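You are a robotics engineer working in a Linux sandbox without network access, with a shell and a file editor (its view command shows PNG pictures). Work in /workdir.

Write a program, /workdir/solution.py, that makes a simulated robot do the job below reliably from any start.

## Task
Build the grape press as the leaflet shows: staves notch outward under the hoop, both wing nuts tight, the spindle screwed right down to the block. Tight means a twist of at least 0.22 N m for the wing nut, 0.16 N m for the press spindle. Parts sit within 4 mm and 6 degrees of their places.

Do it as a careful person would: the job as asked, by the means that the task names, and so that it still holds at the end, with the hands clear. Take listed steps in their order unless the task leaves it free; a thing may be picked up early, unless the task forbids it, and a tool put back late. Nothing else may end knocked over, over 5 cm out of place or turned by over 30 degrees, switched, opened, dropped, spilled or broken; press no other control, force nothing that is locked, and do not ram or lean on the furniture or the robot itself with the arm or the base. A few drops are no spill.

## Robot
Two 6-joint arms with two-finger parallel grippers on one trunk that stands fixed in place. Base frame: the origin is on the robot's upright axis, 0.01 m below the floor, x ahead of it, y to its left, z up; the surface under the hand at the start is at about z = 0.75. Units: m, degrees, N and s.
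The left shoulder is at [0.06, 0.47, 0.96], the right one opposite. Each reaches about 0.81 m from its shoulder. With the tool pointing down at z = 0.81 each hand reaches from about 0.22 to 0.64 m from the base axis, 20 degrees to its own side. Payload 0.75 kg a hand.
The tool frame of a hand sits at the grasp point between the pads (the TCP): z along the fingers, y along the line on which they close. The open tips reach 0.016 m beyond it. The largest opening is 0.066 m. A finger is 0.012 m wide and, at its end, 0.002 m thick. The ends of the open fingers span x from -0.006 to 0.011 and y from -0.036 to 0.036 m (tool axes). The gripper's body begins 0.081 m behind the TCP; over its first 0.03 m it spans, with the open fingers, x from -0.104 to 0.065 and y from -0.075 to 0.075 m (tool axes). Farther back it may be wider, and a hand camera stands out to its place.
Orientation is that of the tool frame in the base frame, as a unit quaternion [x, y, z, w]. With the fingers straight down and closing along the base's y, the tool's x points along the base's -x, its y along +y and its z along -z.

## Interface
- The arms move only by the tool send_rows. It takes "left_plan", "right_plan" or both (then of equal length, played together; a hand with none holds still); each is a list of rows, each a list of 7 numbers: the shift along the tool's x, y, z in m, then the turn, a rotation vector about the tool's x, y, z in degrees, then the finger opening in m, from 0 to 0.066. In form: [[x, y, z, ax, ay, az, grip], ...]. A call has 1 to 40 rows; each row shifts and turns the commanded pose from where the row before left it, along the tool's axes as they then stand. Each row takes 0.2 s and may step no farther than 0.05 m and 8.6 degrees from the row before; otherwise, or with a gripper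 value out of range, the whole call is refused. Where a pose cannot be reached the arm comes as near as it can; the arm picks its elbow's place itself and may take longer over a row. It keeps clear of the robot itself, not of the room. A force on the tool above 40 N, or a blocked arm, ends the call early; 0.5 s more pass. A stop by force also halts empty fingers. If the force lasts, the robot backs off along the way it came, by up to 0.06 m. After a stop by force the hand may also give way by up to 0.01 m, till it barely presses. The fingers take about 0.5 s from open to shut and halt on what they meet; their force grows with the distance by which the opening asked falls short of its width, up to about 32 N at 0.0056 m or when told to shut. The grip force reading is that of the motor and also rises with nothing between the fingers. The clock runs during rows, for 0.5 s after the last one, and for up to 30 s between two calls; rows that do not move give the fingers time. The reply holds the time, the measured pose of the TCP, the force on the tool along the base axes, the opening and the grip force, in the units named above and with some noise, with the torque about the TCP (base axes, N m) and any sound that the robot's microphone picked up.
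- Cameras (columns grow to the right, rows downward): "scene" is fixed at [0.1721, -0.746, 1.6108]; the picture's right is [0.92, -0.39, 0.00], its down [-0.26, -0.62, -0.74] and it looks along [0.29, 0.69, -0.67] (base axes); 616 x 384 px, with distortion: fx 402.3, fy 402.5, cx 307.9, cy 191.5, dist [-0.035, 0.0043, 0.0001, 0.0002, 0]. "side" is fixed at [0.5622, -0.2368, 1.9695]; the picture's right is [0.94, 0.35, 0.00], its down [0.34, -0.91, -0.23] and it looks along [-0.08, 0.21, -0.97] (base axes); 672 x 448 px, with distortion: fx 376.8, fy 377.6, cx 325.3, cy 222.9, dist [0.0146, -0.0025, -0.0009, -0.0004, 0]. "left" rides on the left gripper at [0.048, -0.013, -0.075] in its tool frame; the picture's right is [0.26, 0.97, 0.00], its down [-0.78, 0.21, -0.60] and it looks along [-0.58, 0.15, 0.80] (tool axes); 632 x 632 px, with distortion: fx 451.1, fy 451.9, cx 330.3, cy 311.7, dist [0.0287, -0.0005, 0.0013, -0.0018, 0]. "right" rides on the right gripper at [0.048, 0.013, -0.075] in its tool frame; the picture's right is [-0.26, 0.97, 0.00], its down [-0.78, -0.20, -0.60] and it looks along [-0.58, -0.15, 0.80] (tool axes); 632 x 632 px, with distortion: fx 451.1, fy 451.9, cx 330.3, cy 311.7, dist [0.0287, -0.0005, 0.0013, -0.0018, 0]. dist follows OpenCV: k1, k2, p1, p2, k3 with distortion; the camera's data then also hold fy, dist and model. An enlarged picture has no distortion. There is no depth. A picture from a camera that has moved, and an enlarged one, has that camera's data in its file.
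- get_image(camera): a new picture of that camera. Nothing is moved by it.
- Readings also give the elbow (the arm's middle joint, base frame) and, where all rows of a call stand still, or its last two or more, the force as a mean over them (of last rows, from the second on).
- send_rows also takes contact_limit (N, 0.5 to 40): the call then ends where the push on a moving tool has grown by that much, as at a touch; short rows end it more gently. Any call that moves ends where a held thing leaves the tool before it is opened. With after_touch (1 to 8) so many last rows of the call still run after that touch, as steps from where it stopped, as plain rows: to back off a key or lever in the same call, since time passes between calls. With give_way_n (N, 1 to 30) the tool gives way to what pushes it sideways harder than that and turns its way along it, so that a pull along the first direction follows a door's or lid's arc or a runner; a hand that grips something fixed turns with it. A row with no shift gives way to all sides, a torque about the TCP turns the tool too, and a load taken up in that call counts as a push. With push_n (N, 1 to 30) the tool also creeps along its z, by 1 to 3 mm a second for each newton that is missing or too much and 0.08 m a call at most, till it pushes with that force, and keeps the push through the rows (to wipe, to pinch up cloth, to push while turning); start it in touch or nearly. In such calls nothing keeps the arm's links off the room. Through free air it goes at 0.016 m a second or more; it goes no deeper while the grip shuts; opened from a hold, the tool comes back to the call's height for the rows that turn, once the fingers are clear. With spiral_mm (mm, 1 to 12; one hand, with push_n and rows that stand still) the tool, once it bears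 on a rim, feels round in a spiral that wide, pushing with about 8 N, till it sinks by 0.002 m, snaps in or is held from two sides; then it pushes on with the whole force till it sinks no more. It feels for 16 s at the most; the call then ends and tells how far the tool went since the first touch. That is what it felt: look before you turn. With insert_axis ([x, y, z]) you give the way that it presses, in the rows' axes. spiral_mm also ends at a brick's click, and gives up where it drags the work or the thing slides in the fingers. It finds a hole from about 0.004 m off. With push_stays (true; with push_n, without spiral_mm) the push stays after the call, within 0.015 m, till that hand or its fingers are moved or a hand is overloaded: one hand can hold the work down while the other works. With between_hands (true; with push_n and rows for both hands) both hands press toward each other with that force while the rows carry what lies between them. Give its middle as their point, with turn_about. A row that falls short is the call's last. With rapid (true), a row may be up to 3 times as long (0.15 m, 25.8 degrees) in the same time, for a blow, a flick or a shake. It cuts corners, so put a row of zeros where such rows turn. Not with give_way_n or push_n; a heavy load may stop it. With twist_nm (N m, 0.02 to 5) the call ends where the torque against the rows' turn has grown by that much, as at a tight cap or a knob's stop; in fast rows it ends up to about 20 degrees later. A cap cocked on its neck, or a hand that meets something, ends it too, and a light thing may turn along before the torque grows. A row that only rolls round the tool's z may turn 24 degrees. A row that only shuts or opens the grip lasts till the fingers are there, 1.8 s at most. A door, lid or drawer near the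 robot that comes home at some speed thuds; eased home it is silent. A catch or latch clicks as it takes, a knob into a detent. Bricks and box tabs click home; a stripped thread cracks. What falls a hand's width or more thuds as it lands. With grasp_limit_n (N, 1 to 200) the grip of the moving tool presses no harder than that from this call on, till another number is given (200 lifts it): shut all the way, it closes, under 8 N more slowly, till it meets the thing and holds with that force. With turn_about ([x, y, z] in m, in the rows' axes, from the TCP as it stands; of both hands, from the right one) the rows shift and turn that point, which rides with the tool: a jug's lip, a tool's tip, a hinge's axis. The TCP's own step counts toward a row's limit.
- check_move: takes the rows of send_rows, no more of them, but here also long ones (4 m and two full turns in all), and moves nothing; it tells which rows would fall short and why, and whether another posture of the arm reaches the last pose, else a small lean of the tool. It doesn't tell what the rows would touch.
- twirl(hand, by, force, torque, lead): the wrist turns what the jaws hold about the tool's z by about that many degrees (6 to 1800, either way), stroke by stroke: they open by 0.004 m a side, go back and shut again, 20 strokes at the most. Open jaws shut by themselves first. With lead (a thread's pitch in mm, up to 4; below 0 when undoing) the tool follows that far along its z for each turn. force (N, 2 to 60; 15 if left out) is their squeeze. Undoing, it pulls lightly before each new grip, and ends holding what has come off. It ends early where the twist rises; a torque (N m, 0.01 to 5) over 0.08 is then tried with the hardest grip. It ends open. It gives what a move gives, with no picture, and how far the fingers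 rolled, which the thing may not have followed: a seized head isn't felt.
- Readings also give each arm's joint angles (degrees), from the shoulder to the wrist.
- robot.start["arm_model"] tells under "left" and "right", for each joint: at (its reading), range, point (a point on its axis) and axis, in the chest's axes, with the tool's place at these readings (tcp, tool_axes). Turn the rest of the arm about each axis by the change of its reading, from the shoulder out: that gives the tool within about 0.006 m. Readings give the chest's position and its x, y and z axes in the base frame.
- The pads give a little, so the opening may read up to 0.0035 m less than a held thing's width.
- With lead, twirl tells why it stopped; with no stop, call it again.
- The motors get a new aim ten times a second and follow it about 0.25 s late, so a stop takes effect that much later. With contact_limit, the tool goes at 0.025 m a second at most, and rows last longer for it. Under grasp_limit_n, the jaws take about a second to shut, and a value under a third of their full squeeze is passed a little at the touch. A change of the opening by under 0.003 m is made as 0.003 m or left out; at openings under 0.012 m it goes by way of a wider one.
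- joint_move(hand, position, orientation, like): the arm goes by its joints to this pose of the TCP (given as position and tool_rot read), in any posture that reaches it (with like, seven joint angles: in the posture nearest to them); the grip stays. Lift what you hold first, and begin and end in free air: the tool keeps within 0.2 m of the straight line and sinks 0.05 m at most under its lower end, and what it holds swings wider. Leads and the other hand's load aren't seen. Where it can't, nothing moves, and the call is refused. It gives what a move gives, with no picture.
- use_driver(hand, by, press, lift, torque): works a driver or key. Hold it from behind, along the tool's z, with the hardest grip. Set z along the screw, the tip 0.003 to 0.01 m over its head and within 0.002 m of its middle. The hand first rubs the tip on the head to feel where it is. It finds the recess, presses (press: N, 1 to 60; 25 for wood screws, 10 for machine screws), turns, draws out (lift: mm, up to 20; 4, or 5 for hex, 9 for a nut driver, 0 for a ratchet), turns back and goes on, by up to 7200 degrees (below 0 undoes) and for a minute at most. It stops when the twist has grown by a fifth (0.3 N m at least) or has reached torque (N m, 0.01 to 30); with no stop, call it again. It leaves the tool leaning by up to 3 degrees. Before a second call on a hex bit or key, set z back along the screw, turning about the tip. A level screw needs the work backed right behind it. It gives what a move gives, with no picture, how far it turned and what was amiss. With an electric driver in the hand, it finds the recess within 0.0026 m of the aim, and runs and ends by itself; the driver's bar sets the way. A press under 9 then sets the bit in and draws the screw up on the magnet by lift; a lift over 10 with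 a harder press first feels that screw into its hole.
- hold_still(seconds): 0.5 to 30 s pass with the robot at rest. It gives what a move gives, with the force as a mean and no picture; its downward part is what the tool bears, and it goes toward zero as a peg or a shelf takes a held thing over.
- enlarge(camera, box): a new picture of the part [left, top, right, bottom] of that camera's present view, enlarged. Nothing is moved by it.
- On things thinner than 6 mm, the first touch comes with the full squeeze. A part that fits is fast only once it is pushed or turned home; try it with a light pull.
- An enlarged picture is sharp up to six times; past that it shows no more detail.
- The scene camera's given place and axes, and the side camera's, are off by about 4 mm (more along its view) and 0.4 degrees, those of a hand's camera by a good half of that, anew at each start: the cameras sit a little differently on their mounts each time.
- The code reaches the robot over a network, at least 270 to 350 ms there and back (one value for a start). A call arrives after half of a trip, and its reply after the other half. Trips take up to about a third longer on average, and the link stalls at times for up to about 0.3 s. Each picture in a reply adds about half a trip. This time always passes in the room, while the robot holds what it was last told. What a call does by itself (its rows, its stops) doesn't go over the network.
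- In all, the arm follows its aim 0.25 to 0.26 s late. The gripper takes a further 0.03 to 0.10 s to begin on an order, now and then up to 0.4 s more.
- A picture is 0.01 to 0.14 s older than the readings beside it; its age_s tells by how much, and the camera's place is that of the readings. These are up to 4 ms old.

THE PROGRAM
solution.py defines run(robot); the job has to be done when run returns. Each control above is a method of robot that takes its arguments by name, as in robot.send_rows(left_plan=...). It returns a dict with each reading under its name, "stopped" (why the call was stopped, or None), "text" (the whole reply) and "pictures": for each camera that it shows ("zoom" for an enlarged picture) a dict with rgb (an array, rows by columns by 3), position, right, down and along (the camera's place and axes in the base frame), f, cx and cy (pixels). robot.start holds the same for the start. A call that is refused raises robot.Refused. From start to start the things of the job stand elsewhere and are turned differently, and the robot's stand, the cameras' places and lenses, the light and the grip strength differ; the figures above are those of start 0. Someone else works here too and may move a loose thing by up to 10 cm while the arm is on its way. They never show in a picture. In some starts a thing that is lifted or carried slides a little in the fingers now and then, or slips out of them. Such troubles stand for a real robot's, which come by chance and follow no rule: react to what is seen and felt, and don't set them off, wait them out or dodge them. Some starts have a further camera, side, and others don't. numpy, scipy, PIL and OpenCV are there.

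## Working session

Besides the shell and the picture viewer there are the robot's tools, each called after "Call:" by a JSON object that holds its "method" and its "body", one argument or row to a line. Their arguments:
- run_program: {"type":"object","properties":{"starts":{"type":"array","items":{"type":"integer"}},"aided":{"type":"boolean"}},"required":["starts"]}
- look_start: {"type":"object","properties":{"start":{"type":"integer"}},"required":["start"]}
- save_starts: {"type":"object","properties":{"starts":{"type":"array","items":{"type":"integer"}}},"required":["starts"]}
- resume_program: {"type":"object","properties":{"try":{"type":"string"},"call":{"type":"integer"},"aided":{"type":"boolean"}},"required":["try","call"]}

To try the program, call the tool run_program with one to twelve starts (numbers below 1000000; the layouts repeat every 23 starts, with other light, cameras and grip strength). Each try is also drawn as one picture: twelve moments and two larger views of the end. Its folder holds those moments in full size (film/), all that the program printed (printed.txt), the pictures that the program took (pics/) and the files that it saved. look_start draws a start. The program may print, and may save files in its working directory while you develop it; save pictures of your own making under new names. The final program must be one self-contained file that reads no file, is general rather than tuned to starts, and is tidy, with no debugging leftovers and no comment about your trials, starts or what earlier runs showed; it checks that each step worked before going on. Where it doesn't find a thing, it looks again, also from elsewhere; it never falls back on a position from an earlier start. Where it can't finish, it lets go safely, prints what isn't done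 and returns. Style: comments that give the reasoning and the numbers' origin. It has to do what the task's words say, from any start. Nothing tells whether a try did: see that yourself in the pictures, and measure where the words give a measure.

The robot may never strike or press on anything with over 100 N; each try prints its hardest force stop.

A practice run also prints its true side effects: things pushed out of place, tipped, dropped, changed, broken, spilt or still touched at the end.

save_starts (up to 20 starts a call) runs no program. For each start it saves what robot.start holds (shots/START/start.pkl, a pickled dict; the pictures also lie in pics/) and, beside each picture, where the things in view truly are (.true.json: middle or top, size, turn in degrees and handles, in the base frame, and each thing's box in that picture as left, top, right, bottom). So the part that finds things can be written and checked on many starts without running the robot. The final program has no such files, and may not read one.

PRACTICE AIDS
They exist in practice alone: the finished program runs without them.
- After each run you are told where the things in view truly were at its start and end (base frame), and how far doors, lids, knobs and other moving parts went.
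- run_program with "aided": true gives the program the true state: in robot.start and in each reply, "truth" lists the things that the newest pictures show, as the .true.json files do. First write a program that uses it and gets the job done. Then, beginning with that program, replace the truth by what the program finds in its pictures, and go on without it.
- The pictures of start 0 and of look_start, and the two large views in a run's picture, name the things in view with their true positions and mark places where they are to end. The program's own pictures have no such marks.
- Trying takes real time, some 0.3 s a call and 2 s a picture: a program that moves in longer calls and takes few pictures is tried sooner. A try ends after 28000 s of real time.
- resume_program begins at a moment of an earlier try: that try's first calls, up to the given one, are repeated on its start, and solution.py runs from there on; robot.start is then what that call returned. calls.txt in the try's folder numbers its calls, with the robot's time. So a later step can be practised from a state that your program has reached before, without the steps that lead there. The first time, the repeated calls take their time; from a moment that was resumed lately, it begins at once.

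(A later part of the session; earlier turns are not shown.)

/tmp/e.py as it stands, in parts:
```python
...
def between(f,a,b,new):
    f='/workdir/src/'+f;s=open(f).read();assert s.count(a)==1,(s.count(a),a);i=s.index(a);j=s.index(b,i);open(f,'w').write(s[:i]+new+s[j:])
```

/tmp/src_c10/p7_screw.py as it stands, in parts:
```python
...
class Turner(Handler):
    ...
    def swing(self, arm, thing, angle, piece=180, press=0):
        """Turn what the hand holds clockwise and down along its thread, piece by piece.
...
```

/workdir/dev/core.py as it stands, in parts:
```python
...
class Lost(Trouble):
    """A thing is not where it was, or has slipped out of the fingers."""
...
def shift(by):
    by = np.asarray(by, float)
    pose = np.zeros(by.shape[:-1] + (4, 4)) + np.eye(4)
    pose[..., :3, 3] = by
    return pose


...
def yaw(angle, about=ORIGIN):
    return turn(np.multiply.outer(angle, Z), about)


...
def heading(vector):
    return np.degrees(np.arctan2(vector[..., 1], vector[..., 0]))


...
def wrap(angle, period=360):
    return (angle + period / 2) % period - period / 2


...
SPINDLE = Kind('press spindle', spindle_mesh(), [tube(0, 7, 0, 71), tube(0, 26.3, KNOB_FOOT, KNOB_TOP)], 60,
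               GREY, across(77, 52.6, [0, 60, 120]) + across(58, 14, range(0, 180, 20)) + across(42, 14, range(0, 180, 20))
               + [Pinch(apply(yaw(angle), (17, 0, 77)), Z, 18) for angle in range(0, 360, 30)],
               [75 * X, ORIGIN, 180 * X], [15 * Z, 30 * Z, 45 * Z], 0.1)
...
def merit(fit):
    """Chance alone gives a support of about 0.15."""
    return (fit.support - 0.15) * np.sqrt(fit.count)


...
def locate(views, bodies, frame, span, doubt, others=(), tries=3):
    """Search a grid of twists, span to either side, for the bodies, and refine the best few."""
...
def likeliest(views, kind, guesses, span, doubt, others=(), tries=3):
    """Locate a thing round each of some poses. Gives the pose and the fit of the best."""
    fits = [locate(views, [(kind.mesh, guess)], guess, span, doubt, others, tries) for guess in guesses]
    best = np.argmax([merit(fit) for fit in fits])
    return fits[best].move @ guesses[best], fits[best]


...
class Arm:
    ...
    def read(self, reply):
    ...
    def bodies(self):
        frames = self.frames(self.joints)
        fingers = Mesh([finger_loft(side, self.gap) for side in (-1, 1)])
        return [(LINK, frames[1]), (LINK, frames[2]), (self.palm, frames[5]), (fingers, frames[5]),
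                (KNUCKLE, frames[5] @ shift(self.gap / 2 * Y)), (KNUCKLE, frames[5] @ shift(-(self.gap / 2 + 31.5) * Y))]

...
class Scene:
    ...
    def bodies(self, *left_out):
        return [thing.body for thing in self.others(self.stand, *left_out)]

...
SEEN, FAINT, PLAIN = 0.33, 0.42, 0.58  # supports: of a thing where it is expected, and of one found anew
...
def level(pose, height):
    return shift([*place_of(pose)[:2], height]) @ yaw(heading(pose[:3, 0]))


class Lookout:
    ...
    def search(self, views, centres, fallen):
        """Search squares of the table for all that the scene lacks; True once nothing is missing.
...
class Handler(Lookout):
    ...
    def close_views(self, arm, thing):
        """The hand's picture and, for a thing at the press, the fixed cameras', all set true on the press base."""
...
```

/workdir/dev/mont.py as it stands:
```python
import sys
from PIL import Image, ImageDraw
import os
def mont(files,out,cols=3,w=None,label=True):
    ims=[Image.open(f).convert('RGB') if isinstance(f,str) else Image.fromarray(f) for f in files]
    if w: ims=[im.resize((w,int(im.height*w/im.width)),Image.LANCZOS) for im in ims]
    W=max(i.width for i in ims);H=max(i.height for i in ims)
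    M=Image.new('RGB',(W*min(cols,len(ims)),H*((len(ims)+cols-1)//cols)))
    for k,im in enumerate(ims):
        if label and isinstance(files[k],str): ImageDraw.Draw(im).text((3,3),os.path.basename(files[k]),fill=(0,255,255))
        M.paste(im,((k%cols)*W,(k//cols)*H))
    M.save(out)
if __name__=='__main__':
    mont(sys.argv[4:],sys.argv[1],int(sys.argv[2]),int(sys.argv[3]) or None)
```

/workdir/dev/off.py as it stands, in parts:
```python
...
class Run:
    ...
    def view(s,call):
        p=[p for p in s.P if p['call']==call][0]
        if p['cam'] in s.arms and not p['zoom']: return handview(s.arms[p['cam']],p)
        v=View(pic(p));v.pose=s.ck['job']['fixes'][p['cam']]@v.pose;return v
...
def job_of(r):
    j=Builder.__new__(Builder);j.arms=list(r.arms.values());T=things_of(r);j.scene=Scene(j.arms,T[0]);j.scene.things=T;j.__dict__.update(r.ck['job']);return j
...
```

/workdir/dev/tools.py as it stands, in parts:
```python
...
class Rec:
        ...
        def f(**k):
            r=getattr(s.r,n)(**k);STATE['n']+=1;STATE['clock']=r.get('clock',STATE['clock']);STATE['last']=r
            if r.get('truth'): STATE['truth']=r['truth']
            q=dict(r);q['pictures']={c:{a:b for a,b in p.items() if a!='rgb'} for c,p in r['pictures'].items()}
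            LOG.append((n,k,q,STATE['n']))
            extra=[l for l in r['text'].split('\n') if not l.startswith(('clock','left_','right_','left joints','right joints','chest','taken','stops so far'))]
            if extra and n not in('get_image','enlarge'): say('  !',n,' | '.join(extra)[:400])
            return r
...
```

```bash
cd /workdir; cat > dev/t1.py <<'E'
from off import *
import re
for run in sys.argv[1:]:
    r=Run(run);j=job_of(r);sp=[t for t in j.scene.things if t.kind is SPINDLE][0]
    L=open(f'/workdir/runs/{run}/trace.txt').read().split('PUT press spindle')[-1].split('\n')
    rows=[(int(l[1:].split()[0]),np.array(re.search(r'thread \[(.*)\]',l)[1].split(),float),l.split()[-1]) for l in L if '  thread' in l]
    rows=[x for x in rows if x[1][2]<150.6][:12]
    print(run)
    for call,rel,lag in rows:
        try: v=r.view(call)
        except IndexError: continue
        pose=j.scene.base.pose@shift(rel[:3])@yaw(rel[4]);t=time.time()
        fits=[locate([v],[(SPINDLE.mesh,g)],g,[0,0,3,0,0,7.5],[.4,.4,2,.2,.2,90],j.scene.bodies(sp),1) for g in pose@SPINDLE.twins]
        print(call,rel[2],rel[4],lag,' | '.join(f'{wrap(heading((f.move@pose@w@inv(pose))[:3,0])-15,60)+15:5.1f} {merit(f):5.2f}' for f,w in zip(fits,SPINDLE.twins)),round(time.time()-t,1))
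E
dev/py t1.py 045_start99 045_start49 045_start33 045_start36
```

```text
045_start99
1259 150.5 -132.2 1  -0.0 13.60 |   8.3 12.35 |  31.4 11.47 |  -2.1 13.66 0.1
1264 150.5 -162.7 -1   0.0 14.18 |  11.4 12.21 |  12.1 12.18 |  -0.0 14.15 0.1
1269 150.0 169.3 1   0.0 14.15 |   6.6 12.92 |  36.9 11.38 |  -1.5 13.79 0.1
1274 150.1 138.6 -1   0.0 13.77 |   9.2 12.15 |  25.3 11.63 |   0.1 14.13 0.1
1279 149.8 110.3 1  -0.1 13.44 |   3.7 13.09 |  33.8 11.15 |  -0.7 13.50 0.1
1284 149.8 79.2 -1  -0.0 14.01 |   8.3 12.87 |  25.6 10.92 |  -0.0 13.78 0.1
1289 149.3 49.5 0   5.6 12.67 |   5.5 12.63 |  30.3 10.74 |  -0.1 13.32 0.1
1294 149.6 39.7 19  -0.0 14.10 |  12.3 11.26 |  24.7 10.90 |  -0.0 14.01 0.1
1299 149.5 5.7 -5  -0.0 11.18 |  18.4 11.12 |  33.7 13.75 |  33.7 13.68 0.1
1304 149.7 -20.7 3   0.0 13.49 |   3.1 13.51 |  25.6 10.86 |   0.1 13.40 0.1
1309 149.4 -52.9 -3   0.0 11.17 |  23.3 12.69 |  32.0 13.75 | -11.9 10.29 0.1
1314 149.5 -80.4 1  -0.1 13.41 |   3.2 12.50 |  26.6 11.43 |  -0.2 13.36 0.1
045_start49
1133 150.3 21.1 0   0.0  9.55 |   0.5  9.27 |  26.0  5.06 |   0.1  9.63 0.2
1138 150.0 -8.5 0  -0.1  9.72 |  -0.0  9.41 |  33.2  4.26 |  -0.5  9.04 0.2
1143 149.5 -38.6 0  -0.0  7.36 |   0.0  7.34 |  23.9  0.73 |  -0.1  7.14 0.1
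1148 150.1 -68.8 0   0.0  6.67 |   0.0  6.75 |  22.4  0.86 |   0.0  6.68 0.1
1153 149.7 -97.7 0  -0.0  8.10 |   5.7  3.33 |  24.5  0.81 |  -0.6  6.67 0.1
1158 149.9 -126.6 0   0.0  9.57 |   0.0  9.79 |  22.7  4.16 |   0.0  9.67 0.2
1163 149.5 -155.7 0   0.0  8.66 |   5.4  5.82 |  21.0  3.59 |   0.0  8.44 0.2
1168 149.2 174.6 0   0.0  9.10 |   0.1  9.05 |  24.7  4.08 |  -0.0  9.28 0.1
1173 148.8 144.2 -1  -0.1  6.08 |   0.3  5.81 |  24.6  0.29 |  -0.2  6.25 0.1
1178 148.4 114.1 0   0.0  6.96 |   0.6  6.73 |  24.1  0.56 |   0.1  6.96 0.1
1183 148.9 84.7 1   0.0  8.26 |   7.2  2.87 |  23.5  0.59 |  -2.0  4.93 0.1
1188 149.0 55.2 0  -0.0  9.52 |  -0.1  9.23 |  21.6  3.94 |  -0.3  9.32 0.2
045_start33
1166 150.5 -78.4 -1   0.0 12.56 |   5.6 11.10 |  40.5  9.61 |   0.0 12.40 0.1
1171 150.3 -109.2 -1   0.0 12.60 |   3.3 11.20 |  30.8  9.86 |  -0.0 12.89 0.1
1176 150.2 -139.6 -1  -0.0 13.20 |   3.1 11.52 |  36.0  9.47 |  -0.1 13.39 0.1
1181 150.1 -170.1 -1   0.0 12.57 |   6.2 10.49 |  31.7  8.43 |   0.0 12.67 0.1
1186 150.2 160.7 0   0.0 13.42 |   5.1 11.48 |  20.7  8.76 |  -0.1 13.26 0.1
1191 149.7 130.5 -1   0.0 12.09 |   4.8 10.05 |  22.7  8.56 |   0.0 12.38 0.1
1196 149.8 101.4 0  -0.1 12.85 |   0.0 12.57 |  27.0  9.27 |  -0.1 12.86 0.1
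1201 149.1 69.8 -2  -0.0 12.61 |   0.9 11.13 |  34.4  8.73 |  -0.0 12.69 0.1
1206 149.4 39.3 -1   0.1 13.33 |   3.4 11.42 |  34.2  9.35 |   0.1 13.27 0.1
1211 148.8 8.1 -1   0.0 12.91 |   8.2  9.78 |  30.7  9.44 |   0.0 12.71 0.1
1216 149.1 0.2 21   0.0 12.43 |  -0.0 12.47 |  25.2  9.74 |  -0.0 12.51 0.1
1221 149.0 -59.9 29   0.0 12.13 |   0.0 12.15 |  24.2  9.15 |   0.0 12.25 0.1
045_start36
1138 150.3 -130.7 0   0.0 12.03 |   0.1 12.03 |  30.9  9.43 |  -5.6 10.87 0.1
1143 150.3 -160.9 0  -0.0 11.87 |  -0.0 11.82 | -14.9  9.51 |   0.0 12.26 0.2
1148 150.0 170.3 0  -0.0 11.93 |  -0.0 11.60 |  36.1  8.95 | -14.2 10.03 0.2
1153 149.8 140.2 0   0.0 12.22 |   0.0 12.10 | -14.7  9.68 |  -0.1 12.32 0.2
1158 149.8 111.1 1   0.0 12.03 |   0.0 12.13 |  28.1  9.94 |  43.3 10.60 0.1
1163 149.4 80.7 0   0.0 11.90 |  -0.0 11.90 |  44.9  9.00 |   0.0 11.91 0.1
1168 149.3 51.5 1   0.0 11.94 |   0.0 11.83 |  42.7 10.44 |  43.3 10.13 0.2
1173 149.0 21.6 -1  -0.0 11.81 |  13.1  9.23 |  43.6  9.34 |   0.0 11.67 0.2
1178 149.0 20.9 19   0.0 10.93 |  -0.0 10.88 | -13.4  8.68 |   0.0 10.97 0.1
1183 149.4 -40.7 27  -0.0 11.48 |   0.0 11.37 |  41.8  8.25 |   0.1 11.57 0.1
1187 148.1 -40.9 0   0.1  6.16 |   0.1  6.15 |  35.9 -0.04 |   0.1  6.07 0.1
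```

```bash
cd /workdir; cat > /tmp/ed.py <<'E'
exec(open('/tmp/e.py').read())
between('p7_screw.py',"        for look in lambda: [arm.look()], lambda: self.close_views(arm, thing):","        raise Lost(thing)\n\n    def swing(",'''        period = thing.kind.period
        for look in lambda: [arm.look()], lambda: self.close_views(arm, thing):
            pose, fit = likeliest(look(), thing.kind, thing.pose @ yaw(np.arange(4) * period / 4),
                                  [0, 0, 3, 0, 0, period / 8], [0.4, 0.4, 2, 0.2, 0.2, 90], self.scene.bodies(thing), 2)
            if fit.support > SEEN:
                lag = heading(pose[:3, 0]) - heading(thing.pose[:3, 0])
                thing.pose = level(pose, pose[2, 3])
                return wrap(lag - 15, period) + 15
''')
E
cat /tmp/e.py; python3 /tmp/ed.py; grep -n -A14 "def check_thread" src/p7_screw.py; cat src/p4_plan.py
```

```text
import sys;sys.path.insert(0,'/workdir/dev')
def sub(f,a,b):
    f='/workdir/src/'+f;s=open(f).read();assert s.count(a)==1,(s.count(a),a);open(f,'w').write(s.replace(a,b))
def between(f,a,b,new):
    f='/workdir/src/'+f;s=open(f).read();assert s.count(a)==1,(s.count(a),a);i=s.index(a);j=s.index(b,i);open(f,'w').write(s[:i]+new+s[j:])
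62:    def check_thread(self, arm, thing):
63-        """See how high a thing is on its thread and how it is turned; gives by how much it lags what was thought."""
64-        period = thing.kind.period
65-        for look in lambda: [arm.look()], lambda: self.close_views(arm, thing):
66-            pose, fit = likeliest(look(), thing.kind, thing.pose @ yaw(np.arange(4) * period / 4),
67-                                  [0, 0, 3, 0, 0, period / 8], [0.4, 0.4, 2, 0.2, 0.2, 90], self.scene.bodies(thing), 2)
68-            if fit.support > SEEN:
69-                lag = heading(pose[:3, 0]) - heading(thing.pose[:3, 0])
70-                thing.pose = level(pose, pose[2, 3])
71-                return wrap(lag - 15, period) + 15
72-        raise Lost(thing)
73-
74-    def swing(self, arm, thing, angle, piece=180, press=0):
75-        """Turn what the hand holds clockwise and down along its thread, piece by piece.
76-


# ---------------------------------------------------------------------------------------------
# Planning. Costs have no unit: about 1 is "a little awkward", infinite is "can't be done".
# ---------------------------------------------------------------------------------------------

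AMPLE = 25  # room enough for fast moves, in which the soft arm is off its path by up to 15 mm
RUNG = 15  # between the heights of a way up
REGRASP_COST = 8
TABLE_SIDE = 540  # this far to either side of the press, a thing is well on the table
STEPS_UP = shift(np.outer([0, 25], Z))  # the hand comes and goes from straight above


def room(points, things, slack=0):
    """For each thing (row) and each set of points (column), their distance less some slack, up to AMPLE."""
    out = np.full((len(things), len(points)), float(AMPLE))
    points, slack = np.float32(points), np.broadcast_to(slack, points.shape[:2])
    low, high = points.min((0, 1)), points.max((0, 1))
    for gaps, thing in zip(out, things):
        mesh = thing.kind.mesh
        if norm(thing.middle - np.clip(thing.middle, low, high)) < mesh.radius + AMPLE + slack.max():
            local = apply(np.float32(inv(thing.pose)), points)
            x, y, z = np.moveaxis(abs(local - np.float32(mesh.middle)) - np.float32(mesh.half), -1, 0)
            near = np.maximum(np.maximum(x, y), z) < AMPLE + slack
            apart = np.min([distance(solid, *local[near].T) for solid in thing.kind.solids], 0)
            if thing.kind is STAVE and thing.seat is not None:
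                apart += 4  # loose in its pocket, its top gives way by that much to a fingertip
            np.minimum.at(gaps, np.nonzero(near)[0], apart - slack[near])
    return out


def slack_of(hand):
    """The room that dots of the hand need: behind the fingertips they stand farther apart, and a wrong angle tells more."""
    return np.clip(0.07 * (16 - hand[:, 2]), 0, 6)


def strain(joints, give=0):
    """The cost of postures near a straight elbow or wrist, or near the end of the shoulder's or the roll's range."""
    _, shoulder, elbow, _, wrist, roll = np.moveaxis(joints, -1, 0)
    excess = [(shoulder - 66) / 2, (62 - elbow) / 7, (35 - wrist) / 12, (12 - wrist) / 1.5, (abs(roll) - 145) / 15]
    return np.where(in_reach(joints, give), (np.maximum(excess, 0) ** 2).sum(0), np.inf)


def crowding(gap):
    return np.where(gap > 1, (5 / np.maximum(gap, 1)) ** 2, np.inf)


def grasp_cost(arm, tools, kg=0, give=0):
    """The cost of pinching from above, best with a level closing line, and of lifting; obstacles aside."""
    cost = np.full(tools.shape[:-2], np.inf)
    fair = (tools[..., 2, 2] < -0.1 + 0.02 * give) & (abs(tools[..., 2, 1]) < 0.45)
    fair &= norm(apply(tools, np.negative(LINKS[5])) - arm.shoulder, axis=-1) < 640  # saves time
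    if fair.any():
        # The camera sees a held thing best from below the fingers, with the tool leaning by some 30 degrees.
        tilt = np.degrees(np.arctan2(-tools[fair][:, 2, 0], -tools[fair][:, 2, 2]))
        joints = arm.solve(tools[fair])
        heavy = np.maximum(arm.burden(joints, kg) - (STALL - 1), 0) / 0.3
        cost[fair] = strain(joints, give) + ((tilt - 30) / 35) ** 2 + (4 * tools[fair][:, 2, 1]) ** 2 + heavy ** 2
        for balk in arm.balks:
            cost[fair] += 20 * (abs(joints - balk) < [3, 6, 12, 20, 15, 20]).all(-1)
    return cost


@functools.cache
def grasps_of(kind):
    """Tool poses in a thing's frame, all round each pinch where the fingers are clear of it, their widths and costs."""
    found = []
    for (point, line, width, cost, bite), sign in itertools.product(kind.pinches, (1, -1)):
        frame = shift(point) @ yaw(heading(sign * line) - 90) @ turn(90 * sign * line[2] * X)
        step = 2.5 if cost >= REGRASP_COST else 7.5  # a last resort serves where reach is tight
        tools = frame @ aimed(ORIGIN, 0, np.arange(-180, 180, step)) @ shift(bite * Z)
        clear = room(apply(tools, finger_dots(width + STRADDLE)), [Thing(kind, np.eye(4))])[0] > 0
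        found += [(tool, width, cost) for tool in tools[clear]]
    return [np.array(column) for column in zip(*found)]


def raised(arm, tool, foot, heights):
    """Tool poses that have a point of the tool, the foot of what it holds, so much higher.

    Where the elbow would have to straighten, the tool leans back about that point: a degree gains some 4 mm.
    """
    wrist, shoulder = apply(tool, np.negative(LINKS[5])), arm.shoulder + arm.faults[:3]
    leans = turn(np.outer(np.arange(0, 25, 0.25), apply(yaw(heading(wrist - shoulder)), -Y)), apply(tool, foot))
    rises = np.multiply.outer(heights, Z)
    stretch = norm(apply(leans, wrist) + rises[..., None, :] - shoulder, axis=-1)
    return shift(rises) @ leans[np.maximum(stretch, max(587, norm(wrist - shoulder) + 1)).argmin(-1)] @ tool


def way_up(arm, tool, foot=TIP):
    """Joint readings that raise the tool rung by rung. High up, where leaning no longer helps, the shoulder lifts on."""
    joints = arm.solve(raised(arm, tool, foot, np.arange(20) * RUNG))
    last = int(np.cumprod((in_reach(joints, 8) & (joints[:, 2] > min(joints[0, 2], 39) - 2))[1:]).sum())
    joints[last:] = joints[last]
    joints[last:, 1] -= np.arange(20 - last) * np.degrees(RUNG / norm(place_of(tool) - arm.shoulder))
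    return joints


# One carry: the tool's pose in the thing's frame, the pinch's width, the thing's pose once it is
# pinched, where it is to go, and whether that is a goal rather than a spot on the table.
Carry = namedtuple('Carry', 'cost arm grasp width start target final')


def straddle(thing, carry):
    """The opening with which the fingers come down round a thing; where they stand askew to it, a wider one."""
    if np.allclose(carry.start, thing.pose):
        return carry.width + STRADDLE
    openings = carry.width + STRADDLE + np.arange(0, 40, 4)
    gaps = room(apply(carry.start @ carry.grasp, list(map(finger_dots, openings))), [thing])[0]
    return openings[(gaps >= min(gaps.max(), 5)).argmax()]


class Scene:
    """What stands where, and which moves that leaves."""

    def __init__(self, arms, base):
        self.arms, self.base, self.things = arms, base, [base]
        self.table, self.stand = base.pose[2, 3], Thing(STAND, np.eye(4))

    def others(self, *left_out):
        held = [arm.held for arm in self.arms]
        return [thing for thing in (*self.things, self.stand) if thing not in left_out and thing not in held]

    def bodies(self, *left_out):
        return [thing.body for thing in self.others(self.stand, *left_out)]

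    def unseated(self, kind):
        return [thing for thing in self.things if thing.kind is kind and thing.seat is None]

    def at_press(self, thing):
        return (abs(apply(inv(self.base.pose), thing.middle)[:2]) < [90, 135]).all()

    def missing(self, kind):
        return STOCK.get(kind, 1) - sum(thing.kind is kind for thing in self.things)

    def elbow_room(self, arm, joints):
        """For each posture, the room round the forearm."""
        return room(apply(arm.frames(joints)[2], FOREARM), self.others(), FOREARM_RADIUS).min(0)

    def leeway(self, arm, joints):
        """For each posture, the room round forearm, open hand and what it holds."""
        dots = [arm.hand(arm.gap), apply(arm.in_hand, arm.held.kind.dots)] if arm.held else [arm.hand(WIDE_OPEN)]
        points = apply(arm.frames(joints)[5], np.concatenate(dots))
        return np.min([*room(points, self.others()), self.elbow_room(arm, joints), points[..., 2].min(1) - self.table], 0)

    def route(self, arm, tool):
        """Joint readings that take the arm to a tool pose: up as far as needed, across, and down."""
        up, down = (way_up(arm, end, place_of(arm.in_hand) if arm.held else TIP) for end in (arm.tool, tool))
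        # Along the way the arm needs to be no freer than it ever gets above its ends.
        free = [self.leeway(arm, way) for way in (up, down)]
        needed = min(AMPLE, *(gaps.max() for gaps in free)) - 2
        first, last = (np.flatnonzero(gaps > needed)[::2] for gaps in free)
        heights = [arm.frames(way)[5, :, 2, 3] for way in (up, down)]
        for i, j in sorted(itertools.product(first, last), key=lambda pair: sum(pair) + max(pair)):
            if arm.held and heights[0][i] < heights[1][j] - RUNG and i < first[-1]:
                continue  # a loaded shoulder falls behind, so it does its lifting first
            across = sweep([up[i], down[j]], arm)
            if self.leeway(arm, np.linspace(up[i], down[j], 2 * len(across))).min() > needed - 1:
                return np.concatenate([up[1:i + 1], across, down[:j][::-1]])
        return np.concatenate([up[1:], sweep([up[-1], PARKED, down[-1]], arm), down[-2::-1]])

    def way_in(self, arm):
        """Joint readings that slide the held thing over the table till it is near enough for the shoulder to lift."""
        kind, liftable = arm.held.kind, STALL - 0.85
        if arm.burden(arm.joints, kind.kg) < liftable:
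            return []
        inward = apply(yaw(heading(arm.shoulder - place_of(arm.tool))), X)
        tools = yaw(np.arange(-20, 21), arm.shoulder)[:, None] @ shift(np.outer(np.arange(16) * 12, inward)) @ arm.tool
        joints, dots = arm.solve(tools), np.concatenate([arm.hand(arm.gap), apply(arm.in_hand, kind.dots)])
        # Raised a little, so that what it lies on does not count.
        gaps = np.array([room(apply(above(row, 8), dots), self.others()).min(0) for row in tools])
        aside = abs((tools @ arm.in_hand)[..., 1, 3] - self.base.pose[1, 3])
        free = (gaps > min(gaps[20, 0] - 2, 12)) & in_reach(joints, 8) & (aside < max(aside[20, 0] + 5, TABLE_SIDE))
        unseen, ways, queue = set(map(tuple, np.argwhere(free))), {(20, 0): []}, [(20, 0)]
        for i, j in queue:
            for cell in (i, j + 1), (i - 1, j + 1), (i + 1, j + 1), (i - 1, j), (i + 1, j):
                if cell in unseen and cell not in ways:
                    ways[cell] = ways[i, j] + [joints[cell]]
                    queue.append(cell)
        burdens = np.maximum(arm.burden(joints, kind.kg), liftable)
        return ways[min(ways, key=lambda cell: burdens[cell] + len(ways[cell]) / 500)]

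    def reach_costs(self, kind, poses):
        """The cost of each grasp (last axis) for each arm with a thing at each pose (first axis), on a bare table.

        In place of a pose there may be a row of them, one for each grasp.
        """
        tools = poses.reshape(len(poses), -1, 4, 4) @ grasps_of(kind)[0]
        costs = np.stack([grasp_cost(arm, tools, kind.kg) for arm in self.arms])
        for arm, cost in zip(self.arms, costs):
            fair = np.isfinite(cost)
            cost[fair] += np.where(arm.lowest(tools[fair]) > self.table + 6, 0, np.inf)
        return costs.swapaxes(0, 1)

    def first_pinches(self, thing):
        """For each arm and grasp: the cost of taking a thing where it is, and its pose once it is pinched.

        A thin part that no hand can face squarely is pinched askew, and then swivels to fit the fingers.
        """
        grasps, widths, _ = grasps_of(thing.kind)
        tips, angles = apply(thing.pose @ grasps, TIP), np.arange(-40, 41, 10)
        poses = shift(tips) @ yaw(angles)[:, None] @ shift(-tips) @ thing.pose
        askew = np.where(widths < 15, REGRASP_COST + abs(angles[:, None, None]) / 4, np.inf)
        askew[angles == 0] = 0
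        costs = self.reach_costs(thing.kind, poses) + askew
        return costs.min(0), poses[costs.argmin(0), np.arange(len(grasps))]

    def obstacle_cost(self, arm, opening, tool, others):
        hand = arm.hand(opening)
        points, slack = apply(STEPS_UP @ tool, hand), slack_of(hand)
        if (points[0, :, 2] - slack).min() < self.table - 0.5:
            return np.inf
        return float(crowding(min(room(points, others, slack).min(), self.elbow_room(arm, arm.solve(tool[None]))[0] / 2)))

    def spots(self, thing, anyhow=False):
        """Poses on free patches of the table, within easy reach, in which a thing can be set down.

        anyhow: leaning as it does now, though it may not stay so.
        """
        places = np.array([(x, self.base.pose[1, 3] + y, self.table + 10)
                           for x in range(290, 600, 30) for y in range(-480, 481, 30)])
        size = norm(thing.kind.mesh.corners[:, :2], axis=1).max() + (25 if thing.kind is SPINDLE else 0)
        disc = np.concatenate([apply(yaw(np.arange(0, 360, 15)), r * X) for r in np.linspace(5, size + 30, 5)])
        gaps = [room(places[:, None] + rings, self.others(thing)).min(0) for rings in (disc * size / (size + 30), disc)]
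        reach = norm([places - arm.shoulder for arm in self.arms], axis=2)
        cost = crowding(gaps[0] / 3) + crowding(gaps[1] + 30) * 50 + np.maximum(240 + size - places[:, 0], 0) / 10
        chosen = []
        for wanted in (reach.max(0), reach[0], reach[1]) * 2:  # handy for both arms, for the left, for the right
            best = np.argmin(cost + ((wanted - 480) / 80) ** 2)
            if np.isfinite(cost[best]):
                chosen.append(places[best] - 10 * Z)
            cost = np.where(norm(places - places[best], axis=1) < 70, np.inf, cost)
        rests = [grounded(thing.kind.mesh, thing.pose)] if anyhow else thing.rests
        turns = yaw(np.arange(0, 360 if lean(np.array(rests)).max() > 10 else thing.kind.period or 1, 15))
        return np.array([shift(place) @ way @ rest for place in chosen for way in turns for rest in rests]
                        ).reshape(-1, 4, 4)

    def plan(self, thing, goals, goal_costs=0, limit=np.inf, regrasps=0):
        """The first carry of the cheapest way, with up to so many regrasps, to get a thing to a goal; or None.

        Costs start out without obstacles; those of the best way are filled in until it stays the best.
        """
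        if not len(goals):
            return None
        kind, others, first_spot = thing.kind, self.others(thing), 1 + len(goals)
        grasps, widths, doubts = grasps_of(kind)
        poses = np.concatenate([thing.pose[None], goals] + ([self.spots(thing)] if regrasps else []))
        first, starts = self.first_pinches(thing)
        cost, checked = np.concatenate([first[None], self.reach_costs(kind, poses[1:])]) + doubts / 2, set()
        for k, arm in enumerate(self.arms):
            if arm.held is thing:  # the grasp it has is a sure one: it costs half, and may pass the limits a little
                checked.add((0, k, len(grasps)))
                grasps, widths = np.concatenate([grasps, inv(arm.in_hand)[None]]), np.r_[widths, arm.gap]
                cost = np.pad(cost[1:], [(1, 0), (0, 0), (0, 1)], constant_values=np.inf)
                cost[:, k, -1] = np.r_[0, grasp_cost(arm, poses[1:] @ grasps[-1], kind.kg, 6) / 2]
        cost[1:first_spot] += np.reshape(goal_costs, (-1, 1, 1))
        if kind in (NUT, SPINDLE) and np.allclose(place_of(goals), place_of(goals[0])):
            # The goals are turns about a thread, and the first stroke must be long for it to catch.
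            blocked = [np.roll(cost[1:first_spot], k, 0) > 7 for k in range(len(goals) // 3 + 1)]
            cost[1:first_spot] += 20 * np.maximum.accumulate(blocked).mean(0) ** 2
        while True:
            # What is still to pay once the thing is at a pose, with no regrasp left, with one, and so on.
            to_pay = [np.r_[np.inf, np.zeros(len(goals)), np.full(len(poses) - first_spot, np.inf)][:, None, None]]
            for _ in range(regrasps):
                onward = (cost[first_spot:] + (cost + to_pay[-1]).min(0)).min((1, 2), keepdims=True)
                to_pay.append(np.concatenate([to_pay[0][:first_spot], REGRASP_COST + onward]))
            nodes, stop = [], 0
            while not 0 < stop < first_spot:
                start, total = stop, cost[stop] + cost + to_pay.pop()
                if total.min() >= limit:
                    return None
                stop, k, g = np.unravel_index(total.argmin(), total.shape)
                if not nodes:
                    carry = Carry(total.min(), self.arms[k], grasps[g], widths[g],
                                  thing.pose if self.arms[k].held else starts[k, g], poses[stop], stop < first_spot)
                nodes += [(start, k, g), (stop, k, g)]
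            if checked.issuperset(nodes):
                return carry
            for stop, k, g in set(nodes) - checked:
                arm, pose, opening = self.arms[k], poses[stop], widths[g] + (LET_GO if stop < first_spot else STRADDLE)
                if stop == 0:
                    pose, opening = carry.start, straddle(thing, carry)
                    before, after = room(apply(np.array([thing.pose, pose]), kind.dots), others).T
                    if (after < np.minimum(before - 0.5, 3)).any():  # it would swivel into something
                        cost[0, k, g] = np.inf
                elif kind is SPINDLE and stop < first_spot:
                    opening = WIDE_OPEN  # to rise past its knob
                hand = arm.hand(opening)
                coming = room(apply(STEPS_UP @ pose @ grasps[g], hand), [Thing(kind, poses[stop])], slack_of(hand) / 2)
                cost[stop, k, g] += self.obstacle_cost(arm, opening, pose @ grasps[g], others)
                if coming.min() < -0.5 and g < len(doubts):  # the hand would brush the thing itself
                    cost[stop, k, g] = np.inf
            checked.update(nodes)

    def can_take(self, thing, *gone):
        """Whether a hand could carry a thing off, were some others gone."""
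        scene = Scene(self.arms, self.base)
        scene.things = self.others(self.stand, *gone)
        return bool(scene.plan(thing, scene.spots(thing)))

    def pushes(self, thing, angle, moves):
        """Ways to push a thing along with the fingertips: the arm, the fingers' opening, and a tool pose for each move."""
        dots, ahead, others = apply(thing.pose, thing.kind.dots), apply(yaw(angle), X), self.others(thing)
        along, aside, up = apply(yaw(-angle), dots - thing.middle).T
        heel, hooked = dots[(along + abs(aside) + up / 2).argmin()], thing.kind is HOOP
        way, tilt, roll = grid(np.arange(0, 360, 7.5), np.arange(-20, 66, 2.5), [0, -30, 30])
        tilts = np.outer(np.linspace(1, 0.7 if hooked else 1, len(moves)), tilt)
        if hooked:  # it is drawn from within, and leaning fingers that come down on its wall wedge it the right way
            heel = place_of(thing.pose) + 63 * ahead + 7 * Z
        # Two fingertips side by side keep it from veering; shut ones fit into narrower gaps.
        for opening, behind, arm in itertools.product((20, 0), (10, 22), self.arms):
            tools = moves[:, None] @ aimed(heel - behind * ahead + 5 * Z, way, tilts) @ yaw(roll, TIP)
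            askew = abs(tools[0, :, :3, 1] @ ahead) + abs(tools[0, :, 2, 1])
            cost = strain(arm.solve(tools)).max(0) / 6 + (tilt / 50) ** 2 + opening / 4 * askew
            cost[arm.lowest(tools[0]) < self.table + 6] = np.inf
            for k in np.argsort(cost)[:min(np.sum(cost < 5), 120)]:
                if ((hooked or room(apply(STEPS_UP @ tools[0, k], arm.hand(opening)), [thing]).min() > 2)
                        and all(self.obstacle_cost(arm, opening, tool, others) < 10 for tool in tools[:, k])):
                    yield arm, opening, tools[:, k]

    def plan_shove(self, thing):
        """A short push, best towards the robot, after which a hand can take a thing; and its pose then."""
        if thing.kind is BEAM and abs(lean(thing.pose) - 90) < 30:  # pushed near its top edge, it falls flat
            angle = heading(-thing.pose[:3, 2])
            for push in self.pushes(thing, angle, shift(apply(yaw(angle), [(0, 0, 22), (20, 0, 24), (50, 0, 26)]))):
                return *push, thing.pose
        relief, handy = Relief(self.table, self.bodies(thing)), [350, np.clip(thing.middle[1], -300, 300), self.table]
        cost = {(length, angle): norm(thing.middle + apply(yaw(angle), length * X) - handy) + 1.1 * length
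                for length in (40, 80, 120) for angle in range(0, 360, 15)}
        for length, angle in sorted(cost, key=cost.get):
            moves = shift(np.outer(np.arange(0, length + 21, 20), apply(yaw(angle), X)))
            poses = relief.drop(thing.kind, thing.pose, moves[:-1])[0] @ thing.pose
            ends = apply(poses[[0, -1]], thing.kind.dots)[..., 0].min(1)
            # It must not run into anything, nor get near the table's edge.
            if np.diff(poses[:, 2, 3]).max() < 3 and ends[1] > min(ends[0], 250):
                push = next(self.pushes(thing, angle, moves), None)
                if push and self.can_take(Thing(thing.kind, poses[-1]), thing):
                    return *push, poses[-1]
        raise Trouble(f'no hand can get at the {thing.kind.name}')

    def pocket_costs(self, pockets):
        """For each set of filled pockets (as bits), the least cost of filling the rest.

        Staves that are in get in the hand's way at the other pockets, so the order matters.
        """
        staves = [Thing(STAVE, pocket, pocket) for pocket in pockets]
        fixed = [thing for thing in self.things if thing.kind is not STAVE]
        grasps, widths, doubts = grasps_of(STAVE)
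        loose = self.unseated(STAVE)
        # A grasp that few staves offer where they stand has to be got on a free spot.
        at_once = np.sort(self.reach_costs(STAVE, np.array([thing.pose for thing in loose])), 0)[2]
        fetch = np.minimum(at_once, REGRASP_COST + self.reach_costs(STAVE, self.spots(loose[0])).min(0))
        filled = (np.arange(256)[:, None] >> np.arange(8)) % 2 == 1
        step = np.full((256, 8), 1000.0)
        costs = self.reach_costs(STAVE, pockets) + fetch + doubts
        for k, arm, g in np.argwhere(np.isfinite(costs)):
            hand = self.arms[arm].hand(widths[g] + LET_GO)
            gaps = room(apply(STEPS_UP @ pockets[k] @ grasps[g], hand), staves + fixed, slack_of(hand)).min(1)
            gap = np.minimum(np.where(filled, gaps[:8], AMPLE).min(1), gaps[8:].min())
            step[:, k] = np.minimum(step[:, k], costs[k, arm, g] + crowding(gap))
        rest = np.zeros(256)
        for bits in range(254, -1, -1):
            rest[bits] = min(step[bits, k] + rest[bits | 1 << k] for k in np.flatnonzero(~filled[bits]))
        return rest

    def viewpoints(self, arm, body, near):
        """Tool poses from which the hand's camera sees a body: one close to it and to a posture, then from other sides."""
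        mesh, pose = body
        point = apply(pose, mesh.middle)
        ways = heading(point - arm.shoulder) + np.arange(-160, 161, 20)
        away, way, tilt = grid([0, 40, 90, 160], ways, np.arange(-10, 71, 10))
        tools = gazing(arm, point, max(140, 2.2 * mesh.radius + 50) + away, way, tilt)
        joints = arm.solve(tools)
        cost = strain(joints) / 2 + away / 50 + ((tilt - 25) / 30) ** 2 + abs(joints - near).max(1) / 40
        sights = place_of(tools @ arm.mount) - point
        blockers = [thing for thing in self.others() if norm(thing.middle - point) > 10]
        while np.isfinite(cost).any():
            k = cost.argmin()
            cost[k] = np.inf
            sight = point + np.outer(np.linspace(0.15, 1, 24), sights[k])
            if room(sight[None], blockers).min() > 3 and self.leeway(arm, joints[k:k + 1])[0] >= AMPLE - 1:
                yield tools[k]
                cost += 8 * np.maximum(sights @ sights[k] / norm(sights, axis=1) / norm(sights[k]) - 0.3, 0)


def gazing(arm, point, away, way, tilt):
    """Tool poses with a point so far from the camera, in the upper half of its picture, clear of the fingers."""
    seen = apply(arm.mount, np.multiply.outer(away, [0, -0.27, 0.96]))
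    return aimed(point, way, tilt) @ shift(TIP - seen)
```

```bash
cd /workdir; cat src/p6_job.py src/p8_run.py
```

```text
# ---------------------------------------------------------------------------------------------
# Taking and placing
# ---------------------------------------------------------------------------------------------

def misfit(kind, pose, seat):
    """How far a pose is from a seat: sideways, upward, in lean and in turn."""
    off = inv(seat) @ pose
    return np.array([norm((place_of(pose) - place_of(seat))[:2]), pose[2, 3] - seat[2, 3], lean(off),
                     abs(wrap(heading(off[:3, 0]), kind.period)) if kind.period else 0])


class Handler(Lookout):
    """Takes parts and puts them down."""

    def close_views(self, arm, thing):
        """The hand's picture and, for a thing at the press, the fixed cameras', all set true on the press base."""
        views, base = [arm.look()], self.scene.base
        if self.scene.at_press(thing):
            views += self.enlarged(self.fixed, [thing.middle], 2.4 * thing.kind.mesh.radius + 40)
            for view in views:
                fit = refine([view], [base.body], self.middle, [1, 1, 1, 0.2, 0.2, 0.2],
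                             self.scene.bodies(base, thing) + [thing.body])
                if fit.support > 0.45 and fit.count > 60:
                    if view is views[0]:
                        arm.sight(view, fit, self.middle)
                        arm.calibrate()
                    view.pose = inv(fit.move) @ view.pose
        return views

    def inspect(self, arm, thing, near):
        """Look at a thing from close by and correct its pose; also see that its neighbours are still there."""
        # Which way round a fallen thing lies shows only from some sides.
        views, wanted = [], 1 if len(thing.rests) == 1 else 3
        for tool in itertools.islice(self.scene.viewpoints(arm, thing.body, near), wanted + 1):
            self.go(arm, tool, WIDE_OPEN)
            views = (views + [arm.look()])[-wanted:]
            pose, fit = recognise(views, thing.kind, thing.pose, 12, self.scene.bodies(thing), thing.loose)
            if len(views) == wanted and fit.support > FAINT and fit.count > 25:
                thing.pose = pose
                for other in self.vanished(views + self.enlarged(self.fixed, [thing.middle], 380), thing):
                    raise Lost(other)
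                return
        arm.balks.append(near)
        raise Lost(thing)

    def check_place(self, views, thing, span, loose):
        """Correct the pose of a thing that is at most a few mm off."""
        fit = locate(views, [thing.body], shift(thing.middle), [span, span, 0, 0, 0, span],
                     [span / 2, span / 2, 0.7 * loose, 0.3 * loose, 0.3 * loose, span / 2], self.scene.bodies(thing))
        if fit.support < SEEN or fit.count < 25:
            raise Lost(thing)
        thing.pose = fit.move @ thing.pose

    def check_hold(self, arm):
        """See how a thing sits in the fingers now."""
        thing = arm.held
        thing.pose = arm.tool @ arm.in_hand
        views, others = self.close_views(arm, thing), self.scene.bodies()
        # It can slide between the pads and swing about the closing line; the rest is nearly fixed.
        frame, freedom = arm.tool @ shift(TIP), np.array([1, 0.4, 1, 0.7, 2, 0.7])
        fit = locate(views, [thing.body], frame, np.zeros(6), freedom, others)
        for span in [8, 0, 8, 4, 20, 4], [15, 0, 15, 12, 50, 8]:
            wide = locate(views, [thing.body], frame, span, 5 * freedom, others)
            fit = wide if wide.support > fit.support + 0.08 and merit(wide) > merit(fit) else fit
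            if fit.support > FAINT:
                break
        thing.pose = fit.move @ thing.pose
        arm.in_hand = inv(arm.tool) @ thing.pose

    def take(self, thing, carry):
        """Pinch a thing and lift it a little."""
        arm, swivel = carry.arm, inv(thing.pose) @ carry.start
        grasp = swivel @ carry.grasp
        self.go(arm, raised(arm, thing.pose @ grasp, TIP, 32), straddle(thing, carry))
        for height, span, within in (27, 6, (2, 3, 2)), (0, 3, (2, 3, 2)), (0, 0, (1, 1, 1.5)):
            if arm.settle(raised(arm, thing.pose @ grasp, TIP, height), within=within) > 6:
                arm.balks.append(arm.solve(thing.pose @ grasp))
                raise Lost(thing)  # something is in the way that the scene doesn't have there
            if span:
                self.check_place([arm.look()], thing, span, thing.loose)
        arm.grip(0)
        if arm.gap > carry.width + 3:  # the fingertips have caught a wider part just below
            arm.grip(straddle(thing, carry))
            arm.settle(above(arm.tool, 1.7), within=(1, 0.5, 1.5))
            arm.grip(0)
        arm.held, arm.in_hand = thing, inv(arm.tool) @ thing.pose @ swivel
        if slide := self.scene.way_in(arm):
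            arm.travel(slide)
        arm.travel(way_up(arm, arm.tool, place_of(arm.in_hand))[1:4])
        self.check_hold(arm)

    def hover(self, arm, seat, height):
        """Take the held thing from afar to some height over a seat, and see how it is held there."""
        self.go(arm, raised(arm, seat @ inv(arm.in_hand), place_of(arm.in_hand), height + 10))
        self.bring(arm, seat, height, (2, 3, 2))
        self.check_hold(arm)

    def bring(self, arm, seat, height, within):
        """Take the held thing the last bit to some height over a seat; gives how far off it stays."""
        foot = place_of(arm.in_hand)
        return arm.settle(raised(arm, seat @ inv(arm.in_hand), foot, height), foot, within)

    def lower(self, arm, pose, beyond):
        """Take the held thing down to a pose and let the shoulder sink on by so much; gives how far it went on.

        Were the other joints to go on too, they would shove a thing that is held up sideways.
        """
        path = arm.line(arm.tool, pose @ inv(arm.in_hand), 1.5)
        sink = np.degrees(beyond / norm((place_of(pose) - arm.shoulder)[:2]))
        arm.follow(np.concatenate([path, path[-1] + np.outer([0.5, 1], [0, sink, 0, 0, 0, 0])]))
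        return pose[2, 3] - (arm.tool @ arm.in_hand)[2, 3]

    def put(self, arm, seat, depth):
        """Lower the held thing into a seat whose last so many mm are a close fit. False if it won't go in.

        The arm lands within about 1 mm of its aim, which is more than some seats leave, so the thing
        pecks lightly at places round the aim till it sinks in.
        """
        thing = arm.held
        heights = np.arange(depth + 14, depth + 110, 8)
        gaps = room(apply(shift(np.outer(heights, Z)) @ seat, thing.kind.dots), self.scene.others()).min(0)
        clear = heights[(gaps > 9).argmax()]  # from there down it may pass close by other things
        self.hover(arm, seat, clear)
        if clear > heights[0]:
            self.bring(arm, seat, clear - 3, (1.5, 3, 1.5))
            self.bring(arm, seat, heights[0] + 2, (2, 3, 2))
            self.check_hold(arm)
        self.bring(arm, seat, heights[0], (1.2, 2, 1.5))
        for attempt in range(14):
            aim = shift(apply(yaw(137.5 * attempt), 0.5 * np.sqrt(max(attempt - 2, 0)) * X)) @ seat
            if self.bring(arm, aim, depth + 2, (0.6, 1.2, 0.8)) > 6 and attempt > 1:
                break  # something is in the way
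            if not depth or self.lower(arm, above(aim, depth - 1), 6) > 2.5:
                for beyond in (5, 14, 25):  # what rubs gets a firmer push, of up to 8 N
                    if self.lower(arm, seat, beyond) > -1.8:
                        break
                self.check_hold(arm)
                # The hand may hide how deep it is. If it keeps stopping short, it is let go and looked at then.
                allowed = [3, 2.5, 5, 5] if attempt < 3 else [4, max(depth - 3, 3), 7, 6]
                if (misfit(thing.kind, thing.pose, seat) < allowed).all():
                    return True
            self.bring(arm, seat, depth + 5, (2, 3, 2))
            self.check_hold(arm)
        arm.balks.append(arm.solve(seat @ inv(arm.in_hand)))
        return False

    def release(self, arm, thing, most=STRADDLE):
        """Take the push off, open by as much as the neighbours allow, and rise."""
        arm.held = None
        arm.follow([arm.joints])
        openings = np.minimum(arm.gap + 1.5 + np.arange(LET_GO, most + 1, 2), WIDE_OPEN)  # the pads give by 1.5 mm
        hands = np.array([apply(arm.tool, arm.hand(opening)) for opening in openings])
        gaps = room(hands, self.scene.others(thing)).min(0)
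        arm.grip(openings[np.cumprod(gaps > min(gaps[0], 7) - 0.5).sum() - 1])
        arm.travel(way_up(arm, arm.tool)[1:4])

    def set_down(self, arm, spot):
        """Leave the held thing on the table."""
        thing = arm.held
        for _ in range(3):
            self.hover(arm, spot, 16)
            self.bring(arm, spot, 5, (3, 2, 1))
            self.lower(arm, spot, 6)
            self.check_hold(arm)
            if lean(thing.pose @ inv(spot)) < 5:  # a stave topples from 8 degrees on
                break
        self.release(arm, thing)
        thing.pose = shift((place_of(thing.pose) - place_of(spot)) * [1, 1, 0]) @ spot

    def put_aside(self, arm):
        """Take the held thing to the handiest free spot; if none can be reached, leave it on what is below."""
        scene, thing = self.scene, arm.held
        carry = scene.plan(thing, scene.spots(thing)) or scene.plan(thing, scene.spots(thing, anyhow=True))
        if carry:
            self.set_down(arm, carry.target)
        else:
            moves, _ = Relief(scene.table, scene.bodies()).drop(thing.kind, thing.pose, np.eye(4)[None])
            self.lower(arm, moves[0] @ thing.pose, 6)
            self.leave(arm)

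    def shove(self, thing):
        """Push a thing to where a hand can take it. It may veer, so it then counts as lost."""
        arm = self.arms[int(thing.middle[1] < 0)]
        self.inspect(arm, thing, PARKED)
        arm, opening, tools, target = self.scene.plan_shove(thing)
        self.go(arm, raised(arm, tools[0], TIP, 32), opening)
        for tool in raised(arm, tools[0], TIP, 25), *tools:
            if arm.settle(tool, within=(3, 1.5, 3)) > 8:
                break
        arm.travel(way_up(arm, arm.tool)[1:4])
        thing.pose = target
        raise Lost(thing)

    def make_way(self, thing):
        """No hand can take a thing: move its nearest neighbour off if that helps, or else the thing itself."""
        apart = {other: norm(other.middle - thing.middle) - other.kind.mesh.radius
                 for other in self.scene.others(thing) if other.kind.pinches and other.seat is None}
        near = [other for other in sorted(apart, key=apart.get) if apart[other] < 90 and self.scene.can_take(other)]
        if near and self.scene.can_take(thing, *near):
            carry = self.scene.plan(near[0], self.scene.spots(near[0]))
            self.inspect(carry.arm, near[0], carry.arm.solve(carry.start @ carry.grasp))
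            self.take(near[0], carry)
            self.put_aside(carry.arm)
        else:
            self.shove(thing)

    def next_carry(self, things, goals, goal_costs):
        """Of some things the one that is cheapest to bring to a goal, and its next carry if there is any."""
        chosen, best, limit = things[0], None, np.inf
        for regrasps, thing in itertools.product(range(3), things):
            if regrasps * REGRASP_COST < limit and (carry := self.scene.plan(thing, goals, goal_costs, limit, regrasps)):
                chosen, best, limit = thing, carry, carry.cost
        return chosen, best

    def fetch(self, kind, goals, goal_costs):
        """Get a loose thing of a kind into a hand, held so that it can go to one of the goals. Gives that carry."""
        for _ in range(7):
            things = self.scene.unseated(kind)
            things = list(filter(self.scene.at_press, things)) or things  # one that sits badly is in the others' way
            thing, carry = self.next_carry(things, goals, goal_costs)
            if carry:
                self.inspect(carry.arm, thing, carry.arm.solve(carry.start @ carry.grasp))
                _, carry = self.next_carry([thing], goals, goal_costs)
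            if not carry:
                self.make_way(thing)
                continue
            self.take(thing, carry)
            _, onward = self.next_carry([thing], goals, goal_costs)
            if not onward:
                self.put_aside(carry.arm)
            elif onward.final:
                return onward
            else:
                self.set_down(carry.arm, onward.target)
        raise Trouble(f'no grasp brings the {kind.name} to its place')

    def leave(self, arm):
        """Let go of a thing in its seat, and see how it sits then."""
        thing = arm.held
        self.release(arm, thing)
        pose, fit = recognise(self.close_views(arm, thing), thing.kind, thing.pose, 4, self.scene.bodies(thing), 5)
        if fit.support < SEEN:
            raise Lost(thing)
        thing.pose = pose


# ---------------------------------------------------------------------------------------------
# The job
# ---------------------------------------------------------------------------------------------

def sits(thing, seat):
    """The task allows 4 mm and 6 degrees. The staves leave the plate less; threads may be part way down."""
    aside, up, leaning, turned = misfit(thing.kind, thing.pose, seat)
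    return (aside < (1.7 if thing.kind is PLATE else 3.3) and -(16 if thing.kind in THREADS else 3.3) < up < 3.3
            and max(leaning, turned) < 5.2)


class Builder(Turner):
    """Goes through the leaflet's steps."""

    def install(self, kind, seats, depth, seat_costs=0):
        """Get a thing of a kind into one of the seats, which are so deep, whatever gets moved or slips."""
        for _ in range(12):
            try:
                for thing, seat in itertools.product(self.scene.unseated(kind), seats):
                    if sits(thing, seat):
                        if kind in THREADS:
                            thing.pose = level(seat, thing.pose[2, 3])
                            self.screw_down(thing)
                        thing.seat = seat
                        return
                carry = self.fetch(kind, seats, seat_costs)
                arm = carry.arm
                thing = arm.held
                if not (self.start_nut(arm, carry.target) if kind is NUT else self.put(arm, carry.target, depth)):
                    self.put_aside(arm)
                elif kind in THREADS:  # it is looked at before each stroke
                    self.release(arm, thing, WIDE_OPEN)
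                else:
                    self.leave(arm)
                    if not sits(thing, carry.target):
                        raise Lost(thing)  # the hand may hide too much of it to tell
            except Lost as lost:
                self.find_again(lost.thing, seats if lost.thing.kind is kind else [])
        raise Trouble(f'the {kind.name} does not go into its place')

    def upright(self, place, step):
        """Upright poses at a place in the press, so many degrees apart."""
        return self.scene.base.pose @ shift(place) @ yaw(np.arange(0, 360, step))

    def over(self, kind, height):
        """The place in the press at some height over the middle of the part of a kind, as that really sits."""
        pose = next(thing.pose for thing in self.scene.things if thing.kind is kind)
        return [*place_of(inv(self.scene.base.pose) @ pose)[:2], height]

    def look_around(self):
        self.find_base()
        for arm in self.arms:
            self.calibrate(arm)
        self.take_stock()

    def lay_plate(self):
        self.install(PLATE, self.upright(TRAY_TOP * Z, 15), 0)

    def stand_staves(self):
        pockets = self.upright(POCKET_FLOOR * Z, 45) @ shift(STAVE_RADIUS * X)
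        rest = self.scene.pocket_costs(pockets)
        while True:
            seats = [thing.seat for thing in self.scene.things if thing.kind is STAVE and thing.seat is not None]
            filled = sum(1 << k for k, pocket in enumerate(pockets) if any(np.allclose(pocket, seat) for seat in seats))
            if filled == 255:
                return
            costs = np.array([np.inf if filled >> k & 1 else rest[filled | 1 << k] for k in range(8)])
            self.install(STAVE, pockets, TRAY_TOP - POCKET_FLOOR, costs - costs.min())

    def slip_on_hoop(self):
        self.install(HOOP, self.upright((POCKET_FLOOR + STAVE_STEP) * Z, 180), STAVE_HIGH - STAVE_STEP)

    def stand_block(self):
        # Its hollow foot goes over the plate's peg.
        self.install(BLOCK, self.upright(self.over(PLATE, TRAY_TOP + PLATE_THICK), 15), PLATE_HIGH - PLATE_THICK)

    def lay_beam(self):
        self.install(BEAM, self.upright(COLLAR_TOP * Z, 180), STUD_TOP - COLLAR_TOP)

    def screw_on_nuts(self):
        for side in (-1, 1):
            self.install(NUT, self.upright([0, side * POST_Y, STUD_TOP - NUT_LEAD_IN], 10), NUT_LEAD_IN)

    def screw_in_spindle(self):
        start = self.over(BEAM, COLLAR_TOP + BOSS_TOP - SPINDLE_LEAD_IN)
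        self.install(SPINDLE, self.upright(start, 10), SPINDLE_LEAD_IN)

    def clear_hands(self):
        for arm in self.arms:
            if arm.held:
                self.put_aside(arm)
            self.park(arm)


def run(robot):
    builder = Builder(robot)
    steps = [('finding the parts', builder.look_around), ('the plate', builder.lay_plate),
             ('the staves', builder.stand_staves), ('the hoop', builder.slip_on_hoop),
             ('the block', builder.stand_block), ('the beam', builder.lay_beam),
             ('the wing nuts', builder.screw_on_nuts), ('the spindle', builder.screw_in_spindle)]
    for number, (_, step) in enumerate(steps):
        try:
            step()
        except (Trouble, robot.Refused) as trouble:
            print(f'Stopped: {trouble}. Not done: {", ".join(name for name, _ in steps[number:])}.')
            break
    else:
        print('The press is built.')
    try:
        builder.clear_hands()
    except (Trouble, robot.Refused) as trouble:
        print(f'The hands are not clear: {trouble}.')
```

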